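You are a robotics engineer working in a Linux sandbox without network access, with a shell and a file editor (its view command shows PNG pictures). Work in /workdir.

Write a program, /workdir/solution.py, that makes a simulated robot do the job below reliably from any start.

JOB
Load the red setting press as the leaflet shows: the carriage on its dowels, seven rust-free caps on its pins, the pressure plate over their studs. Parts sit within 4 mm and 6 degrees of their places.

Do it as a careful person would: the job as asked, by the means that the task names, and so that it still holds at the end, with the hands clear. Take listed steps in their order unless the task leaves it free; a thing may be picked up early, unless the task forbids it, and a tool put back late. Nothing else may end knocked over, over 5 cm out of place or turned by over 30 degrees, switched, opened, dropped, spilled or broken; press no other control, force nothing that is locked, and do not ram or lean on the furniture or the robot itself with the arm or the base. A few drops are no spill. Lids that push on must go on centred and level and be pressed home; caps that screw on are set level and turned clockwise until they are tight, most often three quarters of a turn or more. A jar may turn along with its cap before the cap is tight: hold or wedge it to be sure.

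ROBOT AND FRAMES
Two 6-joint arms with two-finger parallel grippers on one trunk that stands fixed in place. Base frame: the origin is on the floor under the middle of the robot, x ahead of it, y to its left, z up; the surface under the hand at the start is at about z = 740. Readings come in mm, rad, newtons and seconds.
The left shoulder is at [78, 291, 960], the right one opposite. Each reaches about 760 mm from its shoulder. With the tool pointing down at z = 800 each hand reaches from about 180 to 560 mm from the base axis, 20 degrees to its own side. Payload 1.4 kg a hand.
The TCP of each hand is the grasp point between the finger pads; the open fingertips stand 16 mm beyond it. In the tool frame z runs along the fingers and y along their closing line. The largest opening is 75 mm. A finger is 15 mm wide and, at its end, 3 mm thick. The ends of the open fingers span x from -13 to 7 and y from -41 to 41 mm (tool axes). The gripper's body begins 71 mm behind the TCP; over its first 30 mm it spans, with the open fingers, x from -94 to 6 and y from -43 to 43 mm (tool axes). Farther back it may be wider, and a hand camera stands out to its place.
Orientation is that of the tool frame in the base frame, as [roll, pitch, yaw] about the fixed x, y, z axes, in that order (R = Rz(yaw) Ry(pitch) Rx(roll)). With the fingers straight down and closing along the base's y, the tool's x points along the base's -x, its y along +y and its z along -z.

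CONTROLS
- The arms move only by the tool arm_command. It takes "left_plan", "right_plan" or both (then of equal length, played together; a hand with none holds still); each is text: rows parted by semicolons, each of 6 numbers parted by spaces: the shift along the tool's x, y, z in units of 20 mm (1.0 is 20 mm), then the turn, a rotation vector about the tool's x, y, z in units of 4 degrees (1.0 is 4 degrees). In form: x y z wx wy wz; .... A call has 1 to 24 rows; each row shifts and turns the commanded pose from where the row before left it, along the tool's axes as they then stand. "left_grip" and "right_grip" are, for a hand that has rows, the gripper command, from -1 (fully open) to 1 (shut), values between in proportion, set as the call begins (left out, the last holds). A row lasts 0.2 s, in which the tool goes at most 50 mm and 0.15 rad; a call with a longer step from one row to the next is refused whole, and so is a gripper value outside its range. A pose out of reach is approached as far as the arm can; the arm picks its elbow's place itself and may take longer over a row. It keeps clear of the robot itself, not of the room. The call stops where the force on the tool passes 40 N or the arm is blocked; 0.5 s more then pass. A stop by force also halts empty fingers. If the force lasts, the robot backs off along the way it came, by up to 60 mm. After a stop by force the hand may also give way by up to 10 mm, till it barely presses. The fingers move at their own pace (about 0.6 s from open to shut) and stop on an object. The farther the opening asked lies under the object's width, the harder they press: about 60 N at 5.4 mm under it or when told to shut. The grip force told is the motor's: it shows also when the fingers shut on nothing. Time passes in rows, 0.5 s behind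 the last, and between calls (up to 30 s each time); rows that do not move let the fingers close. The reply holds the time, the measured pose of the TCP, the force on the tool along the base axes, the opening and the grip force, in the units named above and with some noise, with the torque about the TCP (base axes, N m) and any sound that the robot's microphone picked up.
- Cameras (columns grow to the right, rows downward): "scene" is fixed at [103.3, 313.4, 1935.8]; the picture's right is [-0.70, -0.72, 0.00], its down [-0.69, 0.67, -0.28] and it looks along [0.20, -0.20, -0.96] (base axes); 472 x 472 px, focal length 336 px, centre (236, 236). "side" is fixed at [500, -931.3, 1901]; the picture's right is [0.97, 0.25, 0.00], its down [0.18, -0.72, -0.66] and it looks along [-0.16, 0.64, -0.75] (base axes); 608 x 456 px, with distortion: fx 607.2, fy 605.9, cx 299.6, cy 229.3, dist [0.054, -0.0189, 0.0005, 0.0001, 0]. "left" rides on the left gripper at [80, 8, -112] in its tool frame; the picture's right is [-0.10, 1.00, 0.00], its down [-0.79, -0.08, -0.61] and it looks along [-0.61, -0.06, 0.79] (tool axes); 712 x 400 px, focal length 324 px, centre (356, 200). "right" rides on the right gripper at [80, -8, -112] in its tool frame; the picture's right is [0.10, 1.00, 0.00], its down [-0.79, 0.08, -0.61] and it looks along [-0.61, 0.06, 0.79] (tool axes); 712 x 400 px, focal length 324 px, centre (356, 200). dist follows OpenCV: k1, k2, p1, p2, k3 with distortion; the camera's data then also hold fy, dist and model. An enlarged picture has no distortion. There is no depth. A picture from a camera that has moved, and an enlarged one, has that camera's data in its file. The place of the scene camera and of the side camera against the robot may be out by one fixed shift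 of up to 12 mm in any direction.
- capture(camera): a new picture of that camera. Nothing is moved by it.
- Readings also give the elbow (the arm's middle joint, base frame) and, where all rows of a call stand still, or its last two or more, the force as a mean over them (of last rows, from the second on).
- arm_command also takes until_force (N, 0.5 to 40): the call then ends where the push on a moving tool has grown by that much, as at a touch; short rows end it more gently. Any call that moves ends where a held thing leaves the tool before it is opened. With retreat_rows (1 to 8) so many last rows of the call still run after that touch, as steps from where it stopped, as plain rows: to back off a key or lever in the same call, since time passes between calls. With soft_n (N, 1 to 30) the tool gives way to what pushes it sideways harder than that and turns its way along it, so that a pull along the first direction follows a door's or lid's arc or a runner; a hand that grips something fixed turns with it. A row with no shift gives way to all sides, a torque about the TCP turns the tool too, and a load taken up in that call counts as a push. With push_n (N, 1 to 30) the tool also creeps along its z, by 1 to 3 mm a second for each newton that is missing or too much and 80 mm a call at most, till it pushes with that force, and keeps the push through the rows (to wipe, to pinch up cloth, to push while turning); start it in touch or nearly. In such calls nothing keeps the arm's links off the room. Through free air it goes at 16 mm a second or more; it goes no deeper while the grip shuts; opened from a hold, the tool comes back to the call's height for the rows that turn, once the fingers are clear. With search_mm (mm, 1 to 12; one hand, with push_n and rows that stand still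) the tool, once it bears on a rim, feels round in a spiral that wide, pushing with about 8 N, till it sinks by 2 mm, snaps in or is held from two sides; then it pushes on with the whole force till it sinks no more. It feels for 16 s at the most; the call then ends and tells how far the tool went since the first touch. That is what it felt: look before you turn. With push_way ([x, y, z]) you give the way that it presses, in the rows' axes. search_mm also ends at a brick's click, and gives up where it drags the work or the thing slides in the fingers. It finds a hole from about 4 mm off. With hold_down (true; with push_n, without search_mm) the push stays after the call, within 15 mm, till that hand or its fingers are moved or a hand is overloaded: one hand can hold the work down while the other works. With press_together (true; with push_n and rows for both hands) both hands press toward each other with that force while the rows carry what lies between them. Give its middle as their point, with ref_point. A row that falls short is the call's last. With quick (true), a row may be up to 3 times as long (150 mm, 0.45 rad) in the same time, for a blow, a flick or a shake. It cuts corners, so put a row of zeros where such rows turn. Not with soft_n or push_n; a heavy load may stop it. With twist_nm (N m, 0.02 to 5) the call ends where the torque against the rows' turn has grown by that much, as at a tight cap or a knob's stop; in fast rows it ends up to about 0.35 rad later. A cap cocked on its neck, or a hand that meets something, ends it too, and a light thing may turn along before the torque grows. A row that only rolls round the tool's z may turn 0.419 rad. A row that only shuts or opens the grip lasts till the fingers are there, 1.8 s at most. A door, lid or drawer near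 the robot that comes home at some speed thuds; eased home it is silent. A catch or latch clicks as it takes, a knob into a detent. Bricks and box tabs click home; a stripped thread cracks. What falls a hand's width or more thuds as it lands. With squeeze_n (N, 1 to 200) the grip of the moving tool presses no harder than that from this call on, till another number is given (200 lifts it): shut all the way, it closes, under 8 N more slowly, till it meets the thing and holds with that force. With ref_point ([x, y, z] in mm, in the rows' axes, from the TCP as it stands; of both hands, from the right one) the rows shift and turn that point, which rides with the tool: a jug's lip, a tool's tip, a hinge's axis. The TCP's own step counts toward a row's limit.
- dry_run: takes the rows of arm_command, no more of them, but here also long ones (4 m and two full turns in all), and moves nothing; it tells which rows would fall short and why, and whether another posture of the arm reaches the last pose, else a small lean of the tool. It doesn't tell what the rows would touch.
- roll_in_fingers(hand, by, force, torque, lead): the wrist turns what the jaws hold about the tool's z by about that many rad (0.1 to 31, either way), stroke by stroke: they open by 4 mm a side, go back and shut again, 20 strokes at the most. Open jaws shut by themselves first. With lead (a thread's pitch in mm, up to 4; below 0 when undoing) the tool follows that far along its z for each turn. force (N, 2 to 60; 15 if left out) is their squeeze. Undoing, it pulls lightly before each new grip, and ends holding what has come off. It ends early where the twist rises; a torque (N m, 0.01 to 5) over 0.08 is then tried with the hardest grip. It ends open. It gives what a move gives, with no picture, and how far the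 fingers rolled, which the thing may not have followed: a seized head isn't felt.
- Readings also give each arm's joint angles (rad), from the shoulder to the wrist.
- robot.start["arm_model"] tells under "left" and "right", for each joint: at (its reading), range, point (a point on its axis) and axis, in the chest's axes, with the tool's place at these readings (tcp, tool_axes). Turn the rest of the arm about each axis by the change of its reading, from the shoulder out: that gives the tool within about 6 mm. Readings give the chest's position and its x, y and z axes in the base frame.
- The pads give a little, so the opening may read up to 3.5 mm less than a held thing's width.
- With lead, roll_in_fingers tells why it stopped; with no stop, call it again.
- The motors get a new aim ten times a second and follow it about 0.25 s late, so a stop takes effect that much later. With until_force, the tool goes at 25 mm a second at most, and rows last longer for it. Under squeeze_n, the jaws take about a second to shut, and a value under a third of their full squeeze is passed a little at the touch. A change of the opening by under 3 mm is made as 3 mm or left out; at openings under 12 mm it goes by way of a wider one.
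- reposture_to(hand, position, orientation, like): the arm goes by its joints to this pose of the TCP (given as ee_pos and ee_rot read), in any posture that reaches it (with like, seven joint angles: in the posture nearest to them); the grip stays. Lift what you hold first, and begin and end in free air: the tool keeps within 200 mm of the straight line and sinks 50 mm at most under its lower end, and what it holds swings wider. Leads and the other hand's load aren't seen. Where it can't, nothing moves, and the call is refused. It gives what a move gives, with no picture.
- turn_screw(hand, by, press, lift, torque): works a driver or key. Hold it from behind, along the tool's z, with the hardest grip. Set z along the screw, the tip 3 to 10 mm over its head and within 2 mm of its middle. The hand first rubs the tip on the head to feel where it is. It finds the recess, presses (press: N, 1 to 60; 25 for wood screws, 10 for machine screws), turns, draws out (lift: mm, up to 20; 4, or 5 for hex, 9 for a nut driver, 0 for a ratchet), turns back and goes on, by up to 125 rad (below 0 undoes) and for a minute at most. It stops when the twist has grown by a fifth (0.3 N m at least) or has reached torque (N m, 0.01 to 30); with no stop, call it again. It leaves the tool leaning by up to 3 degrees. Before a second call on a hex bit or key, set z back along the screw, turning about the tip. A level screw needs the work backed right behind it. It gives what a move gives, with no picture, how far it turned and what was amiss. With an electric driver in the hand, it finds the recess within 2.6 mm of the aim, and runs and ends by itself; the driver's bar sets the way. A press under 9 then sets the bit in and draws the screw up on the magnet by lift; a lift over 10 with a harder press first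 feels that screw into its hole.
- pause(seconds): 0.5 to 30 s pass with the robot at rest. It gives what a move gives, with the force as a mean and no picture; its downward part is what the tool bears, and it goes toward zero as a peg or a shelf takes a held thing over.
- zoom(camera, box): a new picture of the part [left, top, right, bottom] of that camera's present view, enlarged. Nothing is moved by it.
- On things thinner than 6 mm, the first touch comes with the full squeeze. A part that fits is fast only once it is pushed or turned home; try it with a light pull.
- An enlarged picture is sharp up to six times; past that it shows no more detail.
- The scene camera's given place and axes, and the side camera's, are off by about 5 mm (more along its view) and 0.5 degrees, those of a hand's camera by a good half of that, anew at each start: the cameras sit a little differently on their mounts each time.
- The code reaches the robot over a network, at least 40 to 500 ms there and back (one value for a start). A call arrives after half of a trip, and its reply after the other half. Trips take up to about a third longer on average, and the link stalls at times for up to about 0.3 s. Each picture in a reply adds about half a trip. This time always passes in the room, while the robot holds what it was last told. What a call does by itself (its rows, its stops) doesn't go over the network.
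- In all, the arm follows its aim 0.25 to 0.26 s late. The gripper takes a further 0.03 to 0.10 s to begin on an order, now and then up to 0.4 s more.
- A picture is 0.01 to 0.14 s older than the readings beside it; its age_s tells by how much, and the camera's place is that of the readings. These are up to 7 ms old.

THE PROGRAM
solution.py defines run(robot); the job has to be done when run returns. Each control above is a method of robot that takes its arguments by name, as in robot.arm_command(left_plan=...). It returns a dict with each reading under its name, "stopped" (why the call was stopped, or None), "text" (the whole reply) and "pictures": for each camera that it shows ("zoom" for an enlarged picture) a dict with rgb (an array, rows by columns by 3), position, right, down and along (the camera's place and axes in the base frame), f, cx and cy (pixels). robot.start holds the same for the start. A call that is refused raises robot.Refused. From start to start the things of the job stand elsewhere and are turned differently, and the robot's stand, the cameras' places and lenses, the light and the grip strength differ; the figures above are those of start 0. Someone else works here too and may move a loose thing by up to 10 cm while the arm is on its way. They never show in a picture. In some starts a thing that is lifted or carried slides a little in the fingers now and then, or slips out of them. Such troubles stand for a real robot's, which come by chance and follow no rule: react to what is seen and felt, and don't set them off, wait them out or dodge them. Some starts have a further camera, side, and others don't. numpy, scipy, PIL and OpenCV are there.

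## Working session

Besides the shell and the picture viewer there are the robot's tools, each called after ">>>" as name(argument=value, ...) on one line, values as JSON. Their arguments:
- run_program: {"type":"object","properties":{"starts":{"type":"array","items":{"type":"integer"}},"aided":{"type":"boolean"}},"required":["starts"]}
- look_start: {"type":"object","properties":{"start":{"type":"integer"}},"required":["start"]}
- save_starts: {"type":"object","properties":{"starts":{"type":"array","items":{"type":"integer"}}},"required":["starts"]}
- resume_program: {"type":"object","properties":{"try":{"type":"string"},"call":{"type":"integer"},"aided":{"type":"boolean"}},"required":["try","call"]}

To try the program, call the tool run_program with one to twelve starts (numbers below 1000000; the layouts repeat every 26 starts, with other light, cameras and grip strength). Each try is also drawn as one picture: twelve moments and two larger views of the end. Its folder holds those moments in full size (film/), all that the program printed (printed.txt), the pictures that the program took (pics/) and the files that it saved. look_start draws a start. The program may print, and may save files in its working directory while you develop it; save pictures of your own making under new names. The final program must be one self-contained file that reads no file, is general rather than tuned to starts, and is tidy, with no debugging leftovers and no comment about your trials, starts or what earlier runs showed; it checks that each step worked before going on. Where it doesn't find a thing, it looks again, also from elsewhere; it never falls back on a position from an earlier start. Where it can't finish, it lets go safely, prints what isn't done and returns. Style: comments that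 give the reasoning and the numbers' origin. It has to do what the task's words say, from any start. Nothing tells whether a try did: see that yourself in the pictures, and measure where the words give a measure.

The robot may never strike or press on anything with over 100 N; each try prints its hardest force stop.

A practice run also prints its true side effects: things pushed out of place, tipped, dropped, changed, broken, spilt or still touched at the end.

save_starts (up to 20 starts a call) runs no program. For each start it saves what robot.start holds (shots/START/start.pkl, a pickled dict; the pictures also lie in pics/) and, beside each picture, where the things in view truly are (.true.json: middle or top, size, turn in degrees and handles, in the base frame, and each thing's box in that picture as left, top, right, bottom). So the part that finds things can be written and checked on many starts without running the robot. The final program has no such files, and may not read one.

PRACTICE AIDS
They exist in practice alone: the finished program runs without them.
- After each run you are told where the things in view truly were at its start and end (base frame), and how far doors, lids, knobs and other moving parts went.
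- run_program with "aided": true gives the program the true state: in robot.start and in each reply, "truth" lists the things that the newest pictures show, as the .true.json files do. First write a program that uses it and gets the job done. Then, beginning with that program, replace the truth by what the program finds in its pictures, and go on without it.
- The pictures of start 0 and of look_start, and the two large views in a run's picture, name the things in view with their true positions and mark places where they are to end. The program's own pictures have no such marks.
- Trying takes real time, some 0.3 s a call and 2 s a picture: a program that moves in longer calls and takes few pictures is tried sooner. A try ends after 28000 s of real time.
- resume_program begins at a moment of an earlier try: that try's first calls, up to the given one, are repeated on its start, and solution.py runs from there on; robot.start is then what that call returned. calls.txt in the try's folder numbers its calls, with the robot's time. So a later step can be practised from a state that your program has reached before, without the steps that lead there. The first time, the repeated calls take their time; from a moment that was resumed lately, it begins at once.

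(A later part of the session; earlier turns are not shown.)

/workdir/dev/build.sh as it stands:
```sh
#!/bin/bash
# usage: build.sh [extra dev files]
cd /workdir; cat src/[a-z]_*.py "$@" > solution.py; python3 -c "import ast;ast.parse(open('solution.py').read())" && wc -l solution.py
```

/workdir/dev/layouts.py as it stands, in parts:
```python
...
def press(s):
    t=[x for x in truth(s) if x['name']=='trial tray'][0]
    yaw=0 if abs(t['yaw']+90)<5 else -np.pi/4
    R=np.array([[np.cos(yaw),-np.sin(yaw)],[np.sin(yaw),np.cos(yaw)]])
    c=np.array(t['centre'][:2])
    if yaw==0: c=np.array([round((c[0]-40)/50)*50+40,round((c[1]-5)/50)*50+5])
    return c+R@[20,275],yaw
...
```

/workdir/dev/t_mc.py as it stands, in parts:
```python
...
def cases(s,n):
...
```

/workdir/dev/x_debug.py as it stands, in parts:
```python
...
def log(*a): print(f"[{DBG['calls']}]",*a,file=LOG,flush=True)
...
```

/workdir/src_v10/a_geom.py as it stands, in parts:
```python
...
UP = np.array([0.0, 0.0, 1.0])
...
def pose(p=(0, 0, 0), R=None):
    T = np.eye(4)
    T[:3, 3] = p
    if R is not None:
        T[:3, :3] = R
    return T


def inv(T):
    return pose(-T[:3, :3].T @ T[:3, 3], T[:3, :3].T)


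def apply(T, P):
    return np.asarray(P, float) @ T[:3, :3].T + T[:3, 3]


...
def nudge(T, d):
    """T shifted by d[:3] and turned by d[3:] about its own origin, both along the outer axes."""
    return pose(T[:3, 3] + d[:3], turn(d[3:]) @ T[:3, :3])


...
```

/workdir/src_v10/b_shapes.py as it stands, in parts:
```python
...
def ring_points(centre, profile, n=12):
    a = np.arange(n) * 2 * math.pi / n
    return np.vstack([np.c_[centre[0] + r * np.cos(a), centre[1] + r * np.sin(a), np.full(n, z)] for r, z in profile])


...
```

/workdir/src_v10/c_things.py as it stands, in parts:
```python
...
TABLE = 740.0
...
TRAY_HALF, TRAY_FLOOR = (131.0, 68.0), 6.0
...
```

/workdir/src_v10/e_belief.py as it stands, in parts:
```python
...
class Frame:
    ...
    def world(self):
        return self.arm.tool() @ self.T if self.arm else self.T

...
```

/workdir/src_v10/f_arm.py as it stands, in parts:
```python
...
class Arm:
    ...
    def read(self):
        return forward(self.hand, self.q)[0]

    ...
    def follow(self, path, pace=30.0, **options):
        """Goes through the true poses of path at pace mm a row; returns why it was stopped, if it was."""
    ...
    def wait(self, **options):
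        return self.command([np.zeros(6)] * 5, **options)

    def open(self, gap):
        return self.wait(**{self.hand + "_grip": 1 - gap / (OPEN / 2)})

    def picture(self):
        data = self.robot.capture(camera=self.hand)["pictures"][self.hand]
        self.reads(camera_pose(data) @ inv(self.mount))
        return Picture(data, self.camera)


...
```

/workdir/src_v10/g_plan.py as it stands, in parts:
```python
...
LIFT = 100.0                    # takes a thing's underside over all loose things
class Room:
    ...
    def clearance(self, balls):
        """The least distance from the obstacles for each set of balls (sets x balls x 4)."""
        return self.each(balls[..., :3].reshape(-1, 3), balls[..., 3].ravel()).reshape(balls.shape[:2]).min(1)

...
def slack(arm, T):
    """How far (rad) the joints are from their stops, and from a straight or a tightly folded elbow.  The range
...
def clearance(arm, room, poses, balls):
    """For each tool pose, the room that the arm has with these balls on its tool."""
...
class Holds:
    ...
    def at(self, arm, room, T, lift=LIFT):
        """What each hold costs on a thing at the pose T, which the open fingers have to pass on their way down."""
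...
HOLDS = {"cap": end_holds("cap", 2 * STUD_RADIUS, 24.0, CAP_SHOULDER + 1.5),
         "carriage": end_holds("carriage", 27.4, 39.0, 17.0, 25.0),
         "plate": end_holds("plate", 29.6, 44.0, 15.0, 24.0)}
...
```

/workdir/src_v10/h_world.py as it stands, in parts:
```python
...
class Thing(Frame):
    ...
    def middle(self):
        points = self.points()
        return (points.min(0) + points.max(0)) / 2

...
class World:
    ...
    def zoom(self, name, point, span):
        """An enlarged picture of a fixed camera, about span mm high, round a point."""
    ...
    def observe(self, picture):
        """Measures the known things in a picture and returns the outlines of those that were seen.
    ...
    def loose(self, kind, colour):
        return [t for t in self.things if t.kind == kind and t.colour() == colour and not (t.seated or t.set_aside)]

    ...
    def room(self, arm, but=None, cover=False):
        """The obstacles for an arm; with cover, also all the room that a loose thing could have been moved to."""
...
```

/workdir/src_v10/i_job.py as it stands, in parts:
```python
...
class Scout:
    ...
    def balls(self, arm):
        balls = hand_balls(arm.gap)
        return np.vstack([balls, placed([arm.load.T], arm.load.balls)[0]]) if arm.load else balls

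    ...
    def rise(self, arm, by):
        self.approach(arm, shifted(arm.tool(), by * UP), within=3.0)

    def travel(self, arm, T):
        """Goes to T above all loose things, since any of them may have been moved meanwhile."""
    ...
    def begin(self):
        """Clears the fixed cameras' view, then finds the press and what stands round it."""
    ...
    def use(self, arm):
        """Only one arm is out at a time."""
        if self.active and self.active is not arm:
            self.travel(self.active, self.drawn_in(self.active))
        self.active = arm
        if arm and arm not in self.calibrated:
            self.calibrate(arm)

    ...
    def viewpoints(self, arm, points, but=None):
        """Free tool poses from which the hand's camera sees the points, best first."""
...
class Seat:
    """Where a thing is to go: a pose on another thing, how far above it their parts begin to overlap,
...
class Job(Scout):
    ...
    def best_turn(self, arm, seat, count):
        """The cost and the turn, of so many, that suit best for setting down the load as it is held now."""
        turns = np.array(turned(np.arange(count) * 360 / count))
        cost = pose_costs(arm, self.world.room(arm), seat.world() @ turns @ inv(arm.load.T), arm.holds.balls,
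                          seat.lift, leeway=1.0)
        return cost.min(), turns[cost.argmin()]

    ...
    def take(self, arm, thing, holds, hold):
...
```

```bash
cd /workdir; cat dev/t_fallen3.py; echo ------; cat dev/t_ghost.py; echo -----; cat dev/t_hard.py; echo ----; cat dev/t_prop.py; ls runs
```

```text
exec(open('/workdir/dev/t_fallen.py').read().split("if __name__")[0])
for a in sys.argv[1:]:
    run,col,ns,at=a.split(':');P,B=load_run(run);at=np.array(eval(at))
    for n in eval(ns):
        if n not in P: continue
        w,picture,hand=world_at(P,B,n,0);t0=time.time();self=w
        if hand: picture.camera.arm=type('A',(),{'tool':lambda s:np.eye(4),'twists':lambda s:np.zeros((6,len(w.belief.P)))})()
        C, others = picture.camera.world(), Room([(t.shape, t.world()) for t in self.things if not t.arm])
        places, blockers = self.unhidden(picture, self.floors(self.in_view(picture, 4.0)), 25), self.blockers(C)
        aw=apply(w.press.world(),at)
        if not picture.shows(apply(inv(C),aw[None]))[0]: continue
        print(run,n,P[n][1],'places near',(np.linalg.norm((places-aw)[:,:2],axis=1)<45).sum())
        low, near = places[:, 2] < TABLE + 1, others.each(places + 10 * UP, 40) < 0
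        tight, free = sigma(4, 0.5, 0.3, 6), sigma(4, 6, 7, 6)
        for nm,where, stances, spread, tries, least in (('L',low, LYING, tight, 4, LIKELY), ('R',~low, PROPPED, free, 10, CERTAIN),('N',low & near, PROPPED, free, 3, SURE)):
            for i,(m, T) in enumerate(scan(picture, SHAPES["cap"], places[where], 4.0, stances, 14)):
                if np.linalg.norm(apply(T,CAP_MIDDLE*UP)[:2]-aw[:2])>50: continue
                o = self.try_at(picture, "cap", T, spread, blockers)
                if not o: continue
                X=inv(w.press.world())@C@o.X
                axis = apply(C @ o.X, np.outer((0, CAP_MIDDLE, CAP_TOP), UP))
                print('   ',nm,i,f'{m:.0f} sc {o.score:.2f} sh {o.share:.2f}',X[:3,3].round(),f'lean {lean_of(X)/DEG:.0f}',cap_colour(picture,o.X,blockers)[0],'touch',others.each(apply(C @ o.X, thing_balls(SHAPES["cap"])[:, :3])).min().round(1),'mid',others.each(axis)[1].round(1))
------
exec(open('/workdir/dev/t_fallen.py').read().split("if __name__")[0])
def vals(picture,X,blockers):
    profile = [(18.6, 18), (18.6, 28), (18.6, 38), (18.6, 48), (17.3, 55), (13.5, 60.6)]
    P = ring_points((0, 0), profile, 24)
    normals = unit(P - np.minimum(P[:, 2:], 47) * UP) @ X[:3, :3].T
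    Q = apply(X, P)
    Q = Q[((unit(Q) * normals).sum(1) < -0.3) & picture.shows(Q) & unhidden(Q, blockers)]
    u = picture.pixels(Q).astype(int)
    return picture.image[u[:, 1], u[:, 0]]
ims=[];lab=[]
for a in sys.argv[1:]:
    run,col,ns,at=a.split(':');P,B=load_run(run);at=np.array(eval(at))
    for n in eval(ns):
        w,pic,hand=world_at(P,B,n,0)
        if hand: pic.camera.arm=type('A',(),{'tool':lambda s:np.eye(4),'twists':lambda s:np.zeros((6,len(w.belief.P)))})()
        if not pic.shows(apply(inv(pic.camera.world()),apply(w.press.world(),at[None])),20)[0]: continue
        ms=sorted(w.fallen_caps(pic,col),key=lambda m:-m[0])
        for m,(T,sp,_,o,bl) in ms[:1]:
            X=inv(w.press.world())@pic.camera.T@o.X;v=vals(pic,o.X,bl)
            print(run,n,f"{m:.2f} {o.score:.2f} {X[:3,3].round().astype(int).tolist()} l{lean_of(X)/DEG:.0f}",np.percentile(v[:,1],[10,25,50,75,90]).round(),'pic',np.percentile(pic.image[...,1],[50,75,90]).round(),flush=True)
            ims.append(crop(pic,o.u,300));lab.append(f'{run} {n}')
mont(ims,5,'/tmp/a.png',1,lab)
-----
exec(open('/workdir/dev/t_plan.py').read().split("if __name__")[0])
def why(s,kind,near):
    j=make(s);w=j.world
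    t=min([t for t in w.things if t.kind==kind],key=lambda t:np.linalg.norm(apply(inv(w.press.T),t.T[:3,3])[:2]-near))
    print('layout',s,'press',w.press.T[:2,3],round(yaw_of(w.press.T)/DEG),'thing',t.T[:3,3],[ (o.kind,o.colour(),apply(inv(w.press.T),o.T[:3,3])[:2].round().tolist()) for o in w.things if np.linalg.norm(o.T[:2,3]-t.T[:2,3])<170])
    H=HOLDS[kind]
    for arm in w.arms:
        d=np.linalg.norm(t.T[:2,3]-ARM_BASE[arm.hand][:2]);print(arm.hand,'dist',round(d),'az',round(polar(arm,t.T)[0][0]/DEG))
        if d>760: continue
        room=w.room(arm,t);res=[]
        for tilt in range(-40,81,5):
            for hd in range(0,360,5):
                G=hold_pose(H.floor,tilt*DEG,0);G=pose(t.T[:3,3],rot_z(hd*DEG))@G
                sl=slack(arm,G)
                if sl>-0.15:
                    ch=room.clearance(placed([G],hand_balls(H.width+10)))[0];cl=room.clearance(link_balls(arm.hand,inverse(arm.hand,G))[None])[0]
                    res.append((min(ch,cl,sl*100),tilt,hd,round(sl,2),round(ch,1),round(cl,1),inverse(arm.hand,G).round(2).tolist()))
        for r in sorted(res)[::-1][:4]: print('  ',r[1:])
why(3,'cap',(195,-170));why(7,'cap',(-47,-167));why(17,'plate',(97,284))
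----
exec(open('/workdir/dev/env.py').read())
# every picture of recent runs in which a loose fallen cap was believed: narrow fit vs. wide fit
import os
for d in sorted(glob.glob('/workdir/runs/035_start*')):
    if not os.path.exists(d+'/ba.pkl'): continue
    P,B=load_run(os.path.basename(d))
    for n in sorted(B):
        if P[n][1]=='fixed' or n-1 not in B: continue
        b=B[n];pic=None
        for i,(k,T) in enumerate(B[n-1][6] if len(B[n-1][6])>=len(b[6]) else b[6]):
            if k!='cap' or lean_of(T)<12*DEG or T[2,3]>790: continue
            if any(s[2] for s in b[4]): continue
            pic=pic or get_pic(P,B,n);view=inv(b[3])
            bl=[(SHAPES[kk],view@TT,1.0) for kk,TT in b[6] if np.linalg.norm((TT-T)[:3,3])>20 or kk!='cap']+[(gripper_shape(round(g)),view@t,2.5) for h,t,g in b[5]]+[(SHAPES['trunk'],view,10.)]
            axes=np.kron(np.eye(2),b[3][:3,:3]);cov=lambda s:axes.T@np.diag(s**2+sigma(1,1,.2,.2)**2)@axes
            o=fit(pic,SHAPES['cap'],view@T,cov(sigma(1.5,.5,.5,1)),bl)
            if not o or o.score>SURE or o.share<.4: continue
            w=fit(pic,SHAPES['cap'],view@T,cov(sigma(7,7,7,7)),bl,[o.X])
            print(d[-12:],n,f'narrow {o.score:.2f}/{o.share:.1f}/{o.surprise:.0f} wide {w.score:.2f}/{w.share:.1f}/{w.surprise:.0f}',offset(T,b[3]@w.X)[:3].round(0),f'lean {lean_of(T)/DEG:.0f}->{lean_of(b[3]@w.X)/DEG:.0f}',T[:3,3].round(0))
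003_start0
004_start0
005_start0
006_start6
007_start23
008_start13
008_start3
008_start6
009_start14
009_start3
009_start35
009_start501
010_start104
010_start105
010_start106
011_start107
011_start108
011_start110
011_start111
011_start113
011_start116
011_start119
011_start121
011_start124
011_start127
012_start104
013_start104
014_start104
015_start104
015_start105
016_start130
016_start132
016_start134
016_start135
016_start138
016_start139
016_start140
016_start141
016_start142
016_start143
016_start145
016_start146
017_start159
017_start161
017_start166
017_start172
017_start173
018_start166
019_start166
020_start0
021_start173
022_start182
022_start184
022_start186
022_start190
022_start194
022_start202
023_start208
023_start210
023_start212
023_start216
023_start220
023_start228
024_start237
024_start240
024_start241
024_start248
024_start250
024_start252
024_start255
024_start257
025_start159
025_start250
026_start263
026_start266
026_start267
026_start274
026_start276
026_start277
026_start281
026_start284
027_start286
027_start290
027_start293
027_start297
028_start312
028_start314
028_start316
028_start319
028_start321
028_start323
028_start325
028_start329
029_start339
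029_start341
029_start343
029_start344
029_start346
029_start348
029_start350
029_start352
030_start339
031_start353
031_start354
031_start356
031_start357
031_start358
031_start359
031_start360
031_start361
032_start361
032_start370
032_start371
032_start381
032_start385
032_start387
032_start388
032_start389
033_start381
033_start385
033_start397
033_start404
033_start408
033_start410
033_start416
033_start419
034_start443
034_start444
034_start446
034_start447
034_start450
034_start451
034_start452
034_start453
034_start454
034_start455
034_start457
034_start458
035_start452
035_start461
035_start464
035_start487
035_start490
035_start513
035_start516
035_start530
036_start1000
036_start1001
036_start1002
036_start1003
036_start1004
036_start1005
036_start1006
036_start1007
036_start1008
036_start1009
036_start1010
036_start1011
037_start1005
037_start1012
037_start1013
037_start1014
037_start1015
037_start1016
037_start1017
037_start1018
037_start1021
037_start1031
037_start1047
037_start1057
038_start1005
039_start1100
039_start1101
039_start1102
039_start1103
039_start1104
039_start1105
039_start1106
039_start1107
039_start1108
039_start1109
039_start1110
039_start1111
040_start1112
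040_start1113
040_start1114
040_start1115
040_start1116
040_start1117
040_start1118
040_start1119
040_start1120
040_start1121
040_start1122
040_start1123
041_start1115
```

```bash
cd /workdir; cat dev/t_fallen.py; timeout 500 python3 dev/t_fallen3.py "041_start1115:olive:range(20,76):(-27,-271,42)"
```

```text
exec(open('/workdir/dev/env.py').read())
def world_at(P,B,n,drop):
    class R: start=pickle.load(open('/workdir/shots/0/start.pkl','rb'))
    w=World(R);b=B[n]
    for a,(h,T,g) in zip(w.arms,b[5]): a.q=inverse(h,T);a.gap=g
    for k,T in b[6]:
        if k=='cap' and lean_of(T)>.3: continue
        t=Thing(w.belief,k,T);t.score=.9;w.things.append(t)
        if k=='press': w.press=t
    hand=P[n][1]!='fixed'
    cam=Frame(w.belief,b[3],sigma(1,1,.1,.1))
    pic=Picture(dict(rgb=cv2.imdecode(P[n][2],1)[...,::-1],f=b[1],cx=b[2][0],cy=b[2][1]),cam)
    return w,pic,hand
if __name__=='__main__':
  for run,ns in ((194,range(37,71)),(184,list(range(67,85))),(186,range(30,70)),(202,range(30,45))):
    P,B=load_run(run)
    for n in ns:
        if n not in P: continue
        w,pic,hand=world_at(P,B,n,0);C=pic.camera.world();places=w.table(4.)
        Q=apply(inv(C),places);places=places[pic.shows(Q,0)&(Q[:,2]<(480 if hand else np.inf))]
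        places=w.floors(places);bl=w.blockers(C);places=places[unhidden(apply(inv(C),places+25*UP),bl)]
        out=[];t0=time.time()
        for nme,pl in (('T',places[places[:,2]<TABLE+1]),('R',places[places[:,2]>TABLE+1])):
            for i,(m,T) in enumerate(scan(pic,SHAPES['cap'],pl,4.,FALLEN,10)):
                o=w.try_at(pic,'cap',T,sigma(4,6,7,6),bl)
                if o and o.score>.7 and o.share>.55:
                    X=inv(w.press.world())@C@o.X;mid=apply(X,CAP_MIDDLE*UP)
                    if Room([(t.shape,t.world()) for t in w.things]).each(apply(C@o.X,[CAP_MIDDLE*UP]))[0]>5.5:
                        out.append(f"{nme}{i} {o.score:.2f}/{o.surprise:.0f} {mid.round().astype(int).tolist()} l{lean_of(X)/DEG:.0f} {cap_colour(pic,o.X,bl)[0]}")
        if out: print(run,n,P[n][1][0],f'{time.time()-t0:.0f}s',' | '.join(out),flush=True)
041_start1115 22 fixed places near 338
041_start1115 23 fixed places near 338
041_start1115 26 fixed places near 338
041_start1115 27 fixed places near 338
041_start1115 31 fixed places near 338
    R 7 141 sc 0.61 sh 0.99 [ -35. -279.   37.] lean 32 olive touch -1.2 mid 26.7
    R 12 131 sc 0.59 sh 0.84 [ -68. -259.   51.] lean 92 olive touch 0.2 mid 5.0
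    R 13 130 sc 0.58 sh 0.86 [  19. -301.   35.] lean 69 None touch -10.9 mid 18.3
041_start1115 32 fixed places near 333
    R 2 165 sc 0.71 sh 0.88 [  26. -222.   63.] lean 107 None touch -7.9 mid 24.9
    R 6 159 sc 0.61 sh 1.00 [  44. -293.   62.] lean 107 None touch -0.2 mid 23.1
    R 8 148 sc 0.58 sh 1.00 [   7. -271.   63.] lean 108 None touch 0.8 mid 24.1
041_start1115 45 fixed places near 333
    R 7 144 sc 0.59 sh 1.00 [  47. -295.   58.] lean 107 None touch -4.0 mid 19.3
    R 9 140 sc 0.59 sh 1.00 [ -16. -302.   62.] lean 105 None touch 1.1 mid 24.0
    R 10 139 sc 0.54 sh 1.00 [   6. -270.   64.] lean 110 None touch 0.1 mid 23.8
041_start1115 46 fixed places near 333
    R 6 139 sc 0.63 sh 1.00 [ -17. -302.   63.] lean 104 None touch 2.4 mid 25.1
    R 7 136 sc 0.67 sh 0.87 [ -61. -328.   70.] lean 108 None touch -7.5 mid 30.0
    R 9 129 sc 0.52 sh 0.76 [  10. -269.   66.] lean 111 None touch 1.0 mid 25.0
    R 13 119 sc 0.58 sh 1.00 [ -20. -305.   50.] lean 82 None touch 2.5 mid 25.3
041_start1115 48 fixed places near 251
    R 2 145 sc 0.63 sh 0.90 [  47. -296.   58.] lean 108 None touch -4.7 mid 18.7
    R 5 141 sc 0.62 sh 1.00 [ -16. -303.   62.] lean 105 None touch 0.2 mid 23.1
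    R 9 125 sc 0.65 sh 0.85 [ -61. -328.   70.] lean 109 None touch -7.2 mid 29.7
    R 13 118 sc 0.73 sh 0.66 [   2. -316.   63.] lean 110 None touch -1.1 mid 22.7
041_start1115 49 fixed places near 255
    R 2 149 sc 0.60 sh 0.95 [  47. -297.   59.] lean 108 None touch -4.6 mid 18.9
    R 4 143 sc 0.64 sh 1.00 [ -16. -303.   61.] lean 106 None touch -0.3 mid 22.7
    R 9 128 sc 0.54 sh 0.97 [  44. -298.   51.] lean 97 None touch -3.2 mid 17.5
    R 10 128 sc 0.67 sh 0.84 [ -61. -328.   71.] lean 109 None touch -7.3 mid 29.8
    R 11 124 sc 0.63 sh 1.00 [ -14. -307.   47.] lean 98 None touch -8.1 mid 12.9
041_start1115 53 fixed places near 338
    R 13 135 sc 0.54 sh 0.85 [ -32. -265.   35.] lean 21 olive touch -7.6 mid 22.4
041_start1115 54 fixed places near 338
041_start1115 57 fixed places near 338
041_start1115 58 fixed places near 338
041_start1115 61 fixed places near 337
    R 9 137 sc 0.61 sh 1.00 [ -33. -278.   39.] lean 15 olive touch 2.5 mid 29.5
    R 12 130 sc 0.56 sh 0.88 [  19. -300.   33.] lean 69 None touch -12.4 mid 16.9
    R 13 128 sc 0.58 sh 1.00 [ -72. -303.   51.] lean 90 None touch 3.2 mid 22.1
041_start1115 62 left places near 95
    R 10 114 sc 0.56 sh 0.60 [ -18. -245.   62.] lean 106 rusty touch -3.1 mid -15.5
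    R 11 112 sc 0.70 sh 0.72 [ -31. -275.   50.] lean 95 None touch -1.7 mid 18.3
    R 13 107 sc 0.63 sh 0.72 [ -19. -279.   38.] lean 60 None touch -12.0 mid 3.8
041_start1115 63 left places near 0
041_start1115 67 right places near 326
    R 12 108 sc 0.58 sh 0.94 [ -12. -259.   39.] lean 48 olive touch -3.6 mid 26.8
041_start1115 69 right places near 331
    R 3 120 sc 0.57 sh 0.96 [  -8. -255.   39.] lean 73 olive touch -6.5 mid 19.0
    R 7 114 sc 0.55 sh 1.00 [ -45. -293.   57.] lean 95 olive touch 4.7 mid 20.2
    R 10 111 sc 0.63 sh 1.00 [ -30. -278.   64.] lean 120 None touch -9.2 mid 19.3
041_start1115 71 right places near 323
    R 1 146 sc 0.67 sh 0.78 [  -5. -339.   51.] lean 102 None touch -6.6 mid 15.4
    R 5 133 sc 0.66 sh 1.00 [ -84. -317.   52.] lean 64 None touch 5.7 mid 30.0
    R 8 126 sc 0.62 sh 1.00 [ -66. -269.   42.] lean 92 None touch -7.3 mid 11.9
    R 12 116 sc 0.67 sh 1.00 [ -13. -340.   61.] lean 105 None touch 1.4 mid 23.9
    R 13 112 sc 0.68 sh 0.64 [ -51. -245.   61.] lean 122 olive touch -14.3 mid 6.6
041_start1115 73 right places near 331
    R 5 113 sc 0.57 sh 1.00 [  -3. -252.   45.] lean 64 olive touch -0.1 mid 18.4
    R 6 111 sc 0.52 sh 0.86 [ -49. -292.   40.] lean 85 olive touch -7.1 mid 14.2
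    R 10 107 sc 0.47 sh 1.00 [ -35. -265.   62.] lean 102 None touch 3.4 mid 26.8
    R 11 106 sc 0.53 sh 0.86 [ -78. -261.   44.] lean 68 olive touch -2.2 mid 1.8
041_start1115 75 right places near 17
    L 5 78 sc 0.23 sh 0.33 [ -23. -194.   19.] lean 90 None touch -16.6 mid -9.2
    R 0 144 sc 0.76 sh 0.70 [ -84. -242.   37.] lean 47 rusty touch -5.1 mid -5.8
```

```bash
cd /workdir; cat dev/x_drop.py dev/x_land.py | head -70; for d in runs/02[2-9]* runs/03[0-8]*; do [ -f $d/log.txt ] && grep -H -E "inspected .* True .* lean ([2-9][0-9]|1[0-9][0-9]|1[3-9])\." $d/log.txt | head -8 | sed 's#runs/##; s#/log.txt:# #' | cut -c1-150; done | awk '{k=$1" "$4; if(!(k in s)){s[k]=1; print}}'
```

```text
# ---- forced test: the first two caps are dropped askew
DROPS=[2];_chk=Job.check_load
def _drop(s,a):
    t=a.load
    if t.kind=='cap' and DROPS[0] and not t.fallen() and not getattr(t,'dropped',0) and not DBG.get('cool'):
        DROPS[0]-=1;t.dropped=1;DBG['cool']=1;rng=np.random.default_rng(int(abs(a.read()[0,3])*10))
        for _ in range(30):
            ang=rng.uniform(0,6.3);T=nudge(a.tool(),np.r_[0,0,-rng.uniform(20,50),.45*np.cos(ang),.45*np.sin(ang),0])
            if slack(a,T)>.05 and clearance(a,s.world.room(a),[T],s.balls(a))[0]>8: break
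        else: return _chk(s,a)
        log('FORCED DROP');a.go(T,3);a.open(40);a.open(0);s.rise(a,40)
    return _chk(s,a)
Job.check_load=_drop
_wrap(Job,'release',None,lambda s,r,a,seat: seat.depth and DBG.update(cool=0))

# ---- test: the program's own fingers open a little above the seat (carriage, two caps, plate)
LAND={'carriage':1,'cap':2,'plate':1};_chk=Job.check_load
def _land(s,a):
    t=a.load;seat=DBG.get('seat')
    if seat and seat.depth and LAND[t.kind] and not getattr(t,'dropped',0):
        d=(t.world()-seat.world())[:3,3]
        if np.linalg.norm(d[:2])<4 and d[2]<(56 if t.kind=='cap' and LAND['cap']==1 else 27):
            LAND[t.kind]-=1;t.dropped=1;log('TEST DROP',d);a.open(a.holds.opening);s.rise(a,50);a.open(0)
    return _chk(s,a)
Job.check_load=_land
_wrap(Job,'set_down',lambda s,a,seat:DBG.update(seat=seat))
022_start182 [110] inspected blue26 True [-118.  -377.6   15.3] yaw 8.9 lean 87.9 TRUE blue d [316.0, -371.0, 758.0] y-133.0 t90
022_start184 [249] inspected olive24 True [-210.3  -14.7   18.4] yaw 63.4 lean 88.8 TRUE olive  [235.0, -29.0, 758.0] y97.0 t90
022_start184 [302] inspected olive25 True [-210.3  -13.6   18.5] yaw 70.8 lean 89.0 TRUE olive  [235.0, -27.0, 758.0] y98.0 t90
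022_start184 [354] inspected olive27 True [102.8 585.7  13.4] yaw 75.3 lean 88.4 TRUE olive  [474.0, 575.0, 758.0] y64.0 t90
022_start186 [114] inspected blue24 True [-120.9 -208.    63.8] yaw 110.0 lean 119.0 TRUE blue d [341.0, 47.0, 778.0] y-147.0 t134
022_start202 [101] inspected blue24 True [ 227.5 -286.6   18.4] yaw -117.3 lean 90.9 TRUE blue d [648.0, -81.0, 758.0] y-122.0 t90
023_start208 [110] inspected blue24 True [ -75.2 -357.6   14.2] yaw -64.1 lean 88.6 TRUE blue d [356.0, -351.0, 758.0] y46.0 t90
023_start208 [252] inspected olive25 True [-151.1 -126.6   16.1] yaw 108.6 lean 88.0 TRUE olive  [237.0, -61.0, 758.0] y25.0 t90
023_start210 [89] inspected blue24 True [ 140.7 -185.    16.6] yaw 49.7 lean 88.8 TRUE blue d [578.0, -222.0, 758.0] y-118.0 t90
023_start212 [124] inspected blue24 True [  13.8 -331.    27.4] yaw 80.1 lean 69.8 TRUE blue d [466.0, -12.0, 780.0] y-11.0 t70
023_start216 [122] inspected blue24 True [ 136.8 -534.3   16.6] yaw 152.5 lean 89.2 TRUE blue d [601.0, -362.0, 758.0] y-17.0 t90
023_start216 [280] inspected olive25 True [-201.9  -94.2   18.7] yaw 160.8 lean 89.4 TRUE olive  [262.0, 74.0, 758.0] y-12.0 t90
023_start220 [108] inspected blue24 True [  92.7 -380.3   16.9] yaw -41.9 lean 88.2 TRUE blue d [580.0, -332.0, 758.0] y-24.0 t90
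023_start228 [97] inspected blue24 True [ 112.9 -400.2   16.3] yaw -16.8 lean 88.3 TRUE blue d [603.0, -232.0, 758.0] y66.0 t90
023_start228 [322] inspected olive25 True [-141.    90.    18.1] yaw 140.3 lean 89.6 TRUE olive  [285.0, 244.0, 758.0] y130.0 t90
024_start241 [223] inspected olive26 True [ 156.8 -293.1   15.9] yaw -89.0 lean 88.8 TRUE olive  [318.0, -654.0, 758.0] y-178.0 t90
024_start250 [247] inspected olive25 True [ 144.5 -168.9   17.2] yaw -28.0 lean 89.4 TRUE olive  [686.0, -145.0, 758.0] y79.0 t90
027_start297 [416] inspected brigh27 True [ -61.6 -420.2    9.7] yaw 131.0 lean 67.9 TRUE bright [374.0, -420.0, 758.0] y50.0 t90
028_start316 [455] inspected brigh28 True [-218.5 -558.6   18.5] yaw 35.5 lean 89.9 TRUE bright [269.0, -253.0, 758.0] y-54.0 t89
032_start371 [249] inspected olive25 True [ -24.2 -416.3   18.3] yaw 134.9 lean 90.0 TRUE olive  [107.0, -537.0, 758.0] y-3.0 t90
032_start371 [377] inspected olive26 True [ 167.6 -266.4   18. ] yaw -72.5 lean 90.0 TRUE olive  [363.0, -570.0, 758.0] y152.0 t90
032_start381 [402] inspected brigh23 True [-121.6 -219.1   55.5] yaw -86.6 lean 86.5 TRUE corrod [244.0, -404.0, 785.0] y-135.0 t0
032_start381 [433] inspected brigh24 True [-120.2 -219.1   52.2] yaw -90.4 lean 85.9 TRUE corrod [244.0, -404.0, 785.0] y-135.0 t0
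032_start381 [463] inspected brigh25 True [  23.  -307.1   59.9] yaw 19.6 lean 121.7 TRUE trial  [244.0, -449.0, 755.0] y-135.0 t0
032_start381 [514] inspected brigh26 True [ -57.1 -322.3   65.3] yaw -90.5 lean 108.4 TRUE corrod [244.0, -404.0, 785.0] y-135.0 t0
032_start387 [377] inspected brigh25 True [ 223.4 -296.3   18.3] yaw -77.9 lean 89.9 TRUE bright [584.0, -252.0, 758.0] y-168.0 t90
032_start389 [263] inspected olive24 True [ 136.8 -171.4   18.2] yaw -3.2 lean 89.9 TRUE olive  [580.0, -42.0, 758.0] y-93.0 t90
032_start389 [283] inspected olive25 True [ 241.3 -176.    18.1] yaw -152.7 lean 90.0 TRUE olive  [608.0, -62.0, 758.0] y-63.0 t90
033_start410 [331] inspected brigh24 True [ -17.9 -375.4   18.1] yaw -106.6 lean 89.8 TRUE bright [426.0, -229.0, 758.0] y164.0 t90
033_start410 [421] inspected brigh25 True [ 222.7 -362.4   18.2] yaw 48.7 lean 89.8 TRUE bright [702.0, -149.0, 758.0] y137.0 t90
034_start443 [373] inspected brigh25 True [-213.7 -296.9   18.4] yaw 59.8 lean 89.9 TRUE bright [312.0, -131.0, 758.0] y151.0 t90
034_start452 [247] inspected olive23 True [-149.9 -426.    18.2] yaw -72.6 lean 90.1 TRUE olive  [244.0, -154.0, 758.0] y-161.0 t90
034_start452 [313] inspected olive25 True [ -25.8 -402.2   17.9] yaw -140.0 lean 89.2 TRUE olive  [350.0, -147.0, 758.0] y48.0 t90
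035_start452 [230] inspected olive25 True [ -37.6 -187.2   18.2] yaw 172.7 lean 90.0 TRUE olive  [329.0, 50.0, 758.0] y83.0 t90
035_start461 [236] inspected olive26 True [-163.8 -104.    18.4] yaw 170.8 lean 90.1 TRUE olive  [322.0, -122.0, 765.0] y-87.0 t80
035_start461 [285] inspected olive27 True [-108.2  209.    18.2] yaw 58.6 lean 89.8 TRUE olive  [367.0, 221.0, 758.0] y-32.0 t90
035_start513 [263] inspected olive25 True [-159.8   41.2   18.8] yaw -6.7 lean 89.9 TRUE olive  [323.0, 26.0, 764.0] y90.0 t79
035_start513 [289] inspected olive26 True [-174.5   39.8   18.2] yaw 21.4 lean 90.0 TRUE olive  [323.0, 26.0, 764.0] y90.0 t79
035_start513 [306] inspected olive27 True [-167.6   41.2   18.6] yaw 0.8 lean 90.0 TRUE olive  [323.0, 26.0, 764.0] y90.0 t79
035_start513 [328] inspected olive28 True [ 15.9 177.   18.1] yaw -101.7 lean 90.0 TRUE olive  [479.0, 194.0, 758.0] y167.0 t90
038_start1005 [58] inspected brigh22 True [-136.7 -178.5   18.4] yaw 1.4 lean 89.7 TRUE bright [256.0, -322.0, 758.0] y-134.0 t90
038_start1005 [86] inspected brigh23 True [ 122.  -473.6   18.6] yaw -170.3 lean 90.0 TRUE bright [171.0, -668.0, 758.0] y58.0 t90
```

```bash
cd /workdir; cat > dev/x_data.py <<'EOF'

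# ---- data set: caps are let go over the tray, and photographed where they come to rest
def load_press(s,todo):
    s.begin();w=s.world;arm=w.arms[1];cases=[]
    rng=np.random.default_rng(int(abs(arm.read()[0,3])*1000+w.press.T[0,3]*100))
    tray=[t for t in w.things if t.kind=='tray'][0];H=HOLDS['cap']
    for colour in ('bright','olive','blue'):
        try:
            opts=[]
            for t in w.loose('cap',colour):
                c=(H.at(arm,w.room(arm,t),t.world())+H.cost);opts.append((c.min(),t,H.poses[c.argmin()]))
            c,t,hold=min(opts,key=lambda o:o[0])
            if not np.isfinite(c): continue
            s.use(arm);s.take(arm,t,H,hold);s.rise(arm,LIFT)
            for _ in range(30):
                spot=Seat(tray,pose((*rng.uniform((-115,-55),(115,55)),100)),0,10.)
                cost,Z=s.best_turn(arm,spot,36)
                if cost<8: break
            G=spot.world()@Z@inv(t.T);s.travel(arm,G)
            for _ in range(30):
                a=rng.uniform(0,6.3);b=rng.uniform(0,6.3);k=rng.uniform(0,.25)
                T=nudge(G,np.r_[25*np.cos(a),25*np.sin(a),3,k*np.cos(b),k*np.sin(b),0])
                if slack(arm,T)>.05 and clearance(arm,w.room(arm),[T],s.balls(arm))[0]>8: break
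            arm.follow([T],pace=25.,right_grip=-0.2);arm.wait();at=t.middle()*(1,1,0)+TABLE*UP
            arm.load=None;w.things.remove(t);arm.open(0);n0=DBG['n']+1
            views=s.viewpoints(arm,at+ring_points((0,0),[(110,30)]))
            s.travel(arm,views[0]);w.observe(arm.picture())
            for V in [V for V in views if np.linalg.norm(((V-views[0])@arm.camera.T)[:3,3])>120][:1]:
                s.travel(arm,V);w.observe(arm.picture())
            s.use(None)
            for name in w.cameras: w.observe(w.zoom(name,at+25*UP,430.))
            tr=[x for x in DBG['truth'] if x['name'].startswith(colour) and (x['tilt']>5 or np.abs(apply(inv(tray.world()),np.array(x['centre']))[:2]/TRAY_HALF).max()<1.1)]
            log('CASE',colour,at,[(x['centre'],x['tilt']) for x in tr])
            cases.append((colour,list(range(n0,DBG['n']+1)),tr,DBG['truth'],DBG['calls']));pickle.dump(cases,open('cases.pkl','wb'))
        except Trouble as e:
            log('skip',e)
            if arm.load: w.things.remove(arm.load);arm.load=None;arm.open(40)
    todo.clear()
Job.load_press=load_press
EOF
dev/build.sh dev/x_debug.py dev/x_data.py
```

```text
2089 solution.py
```

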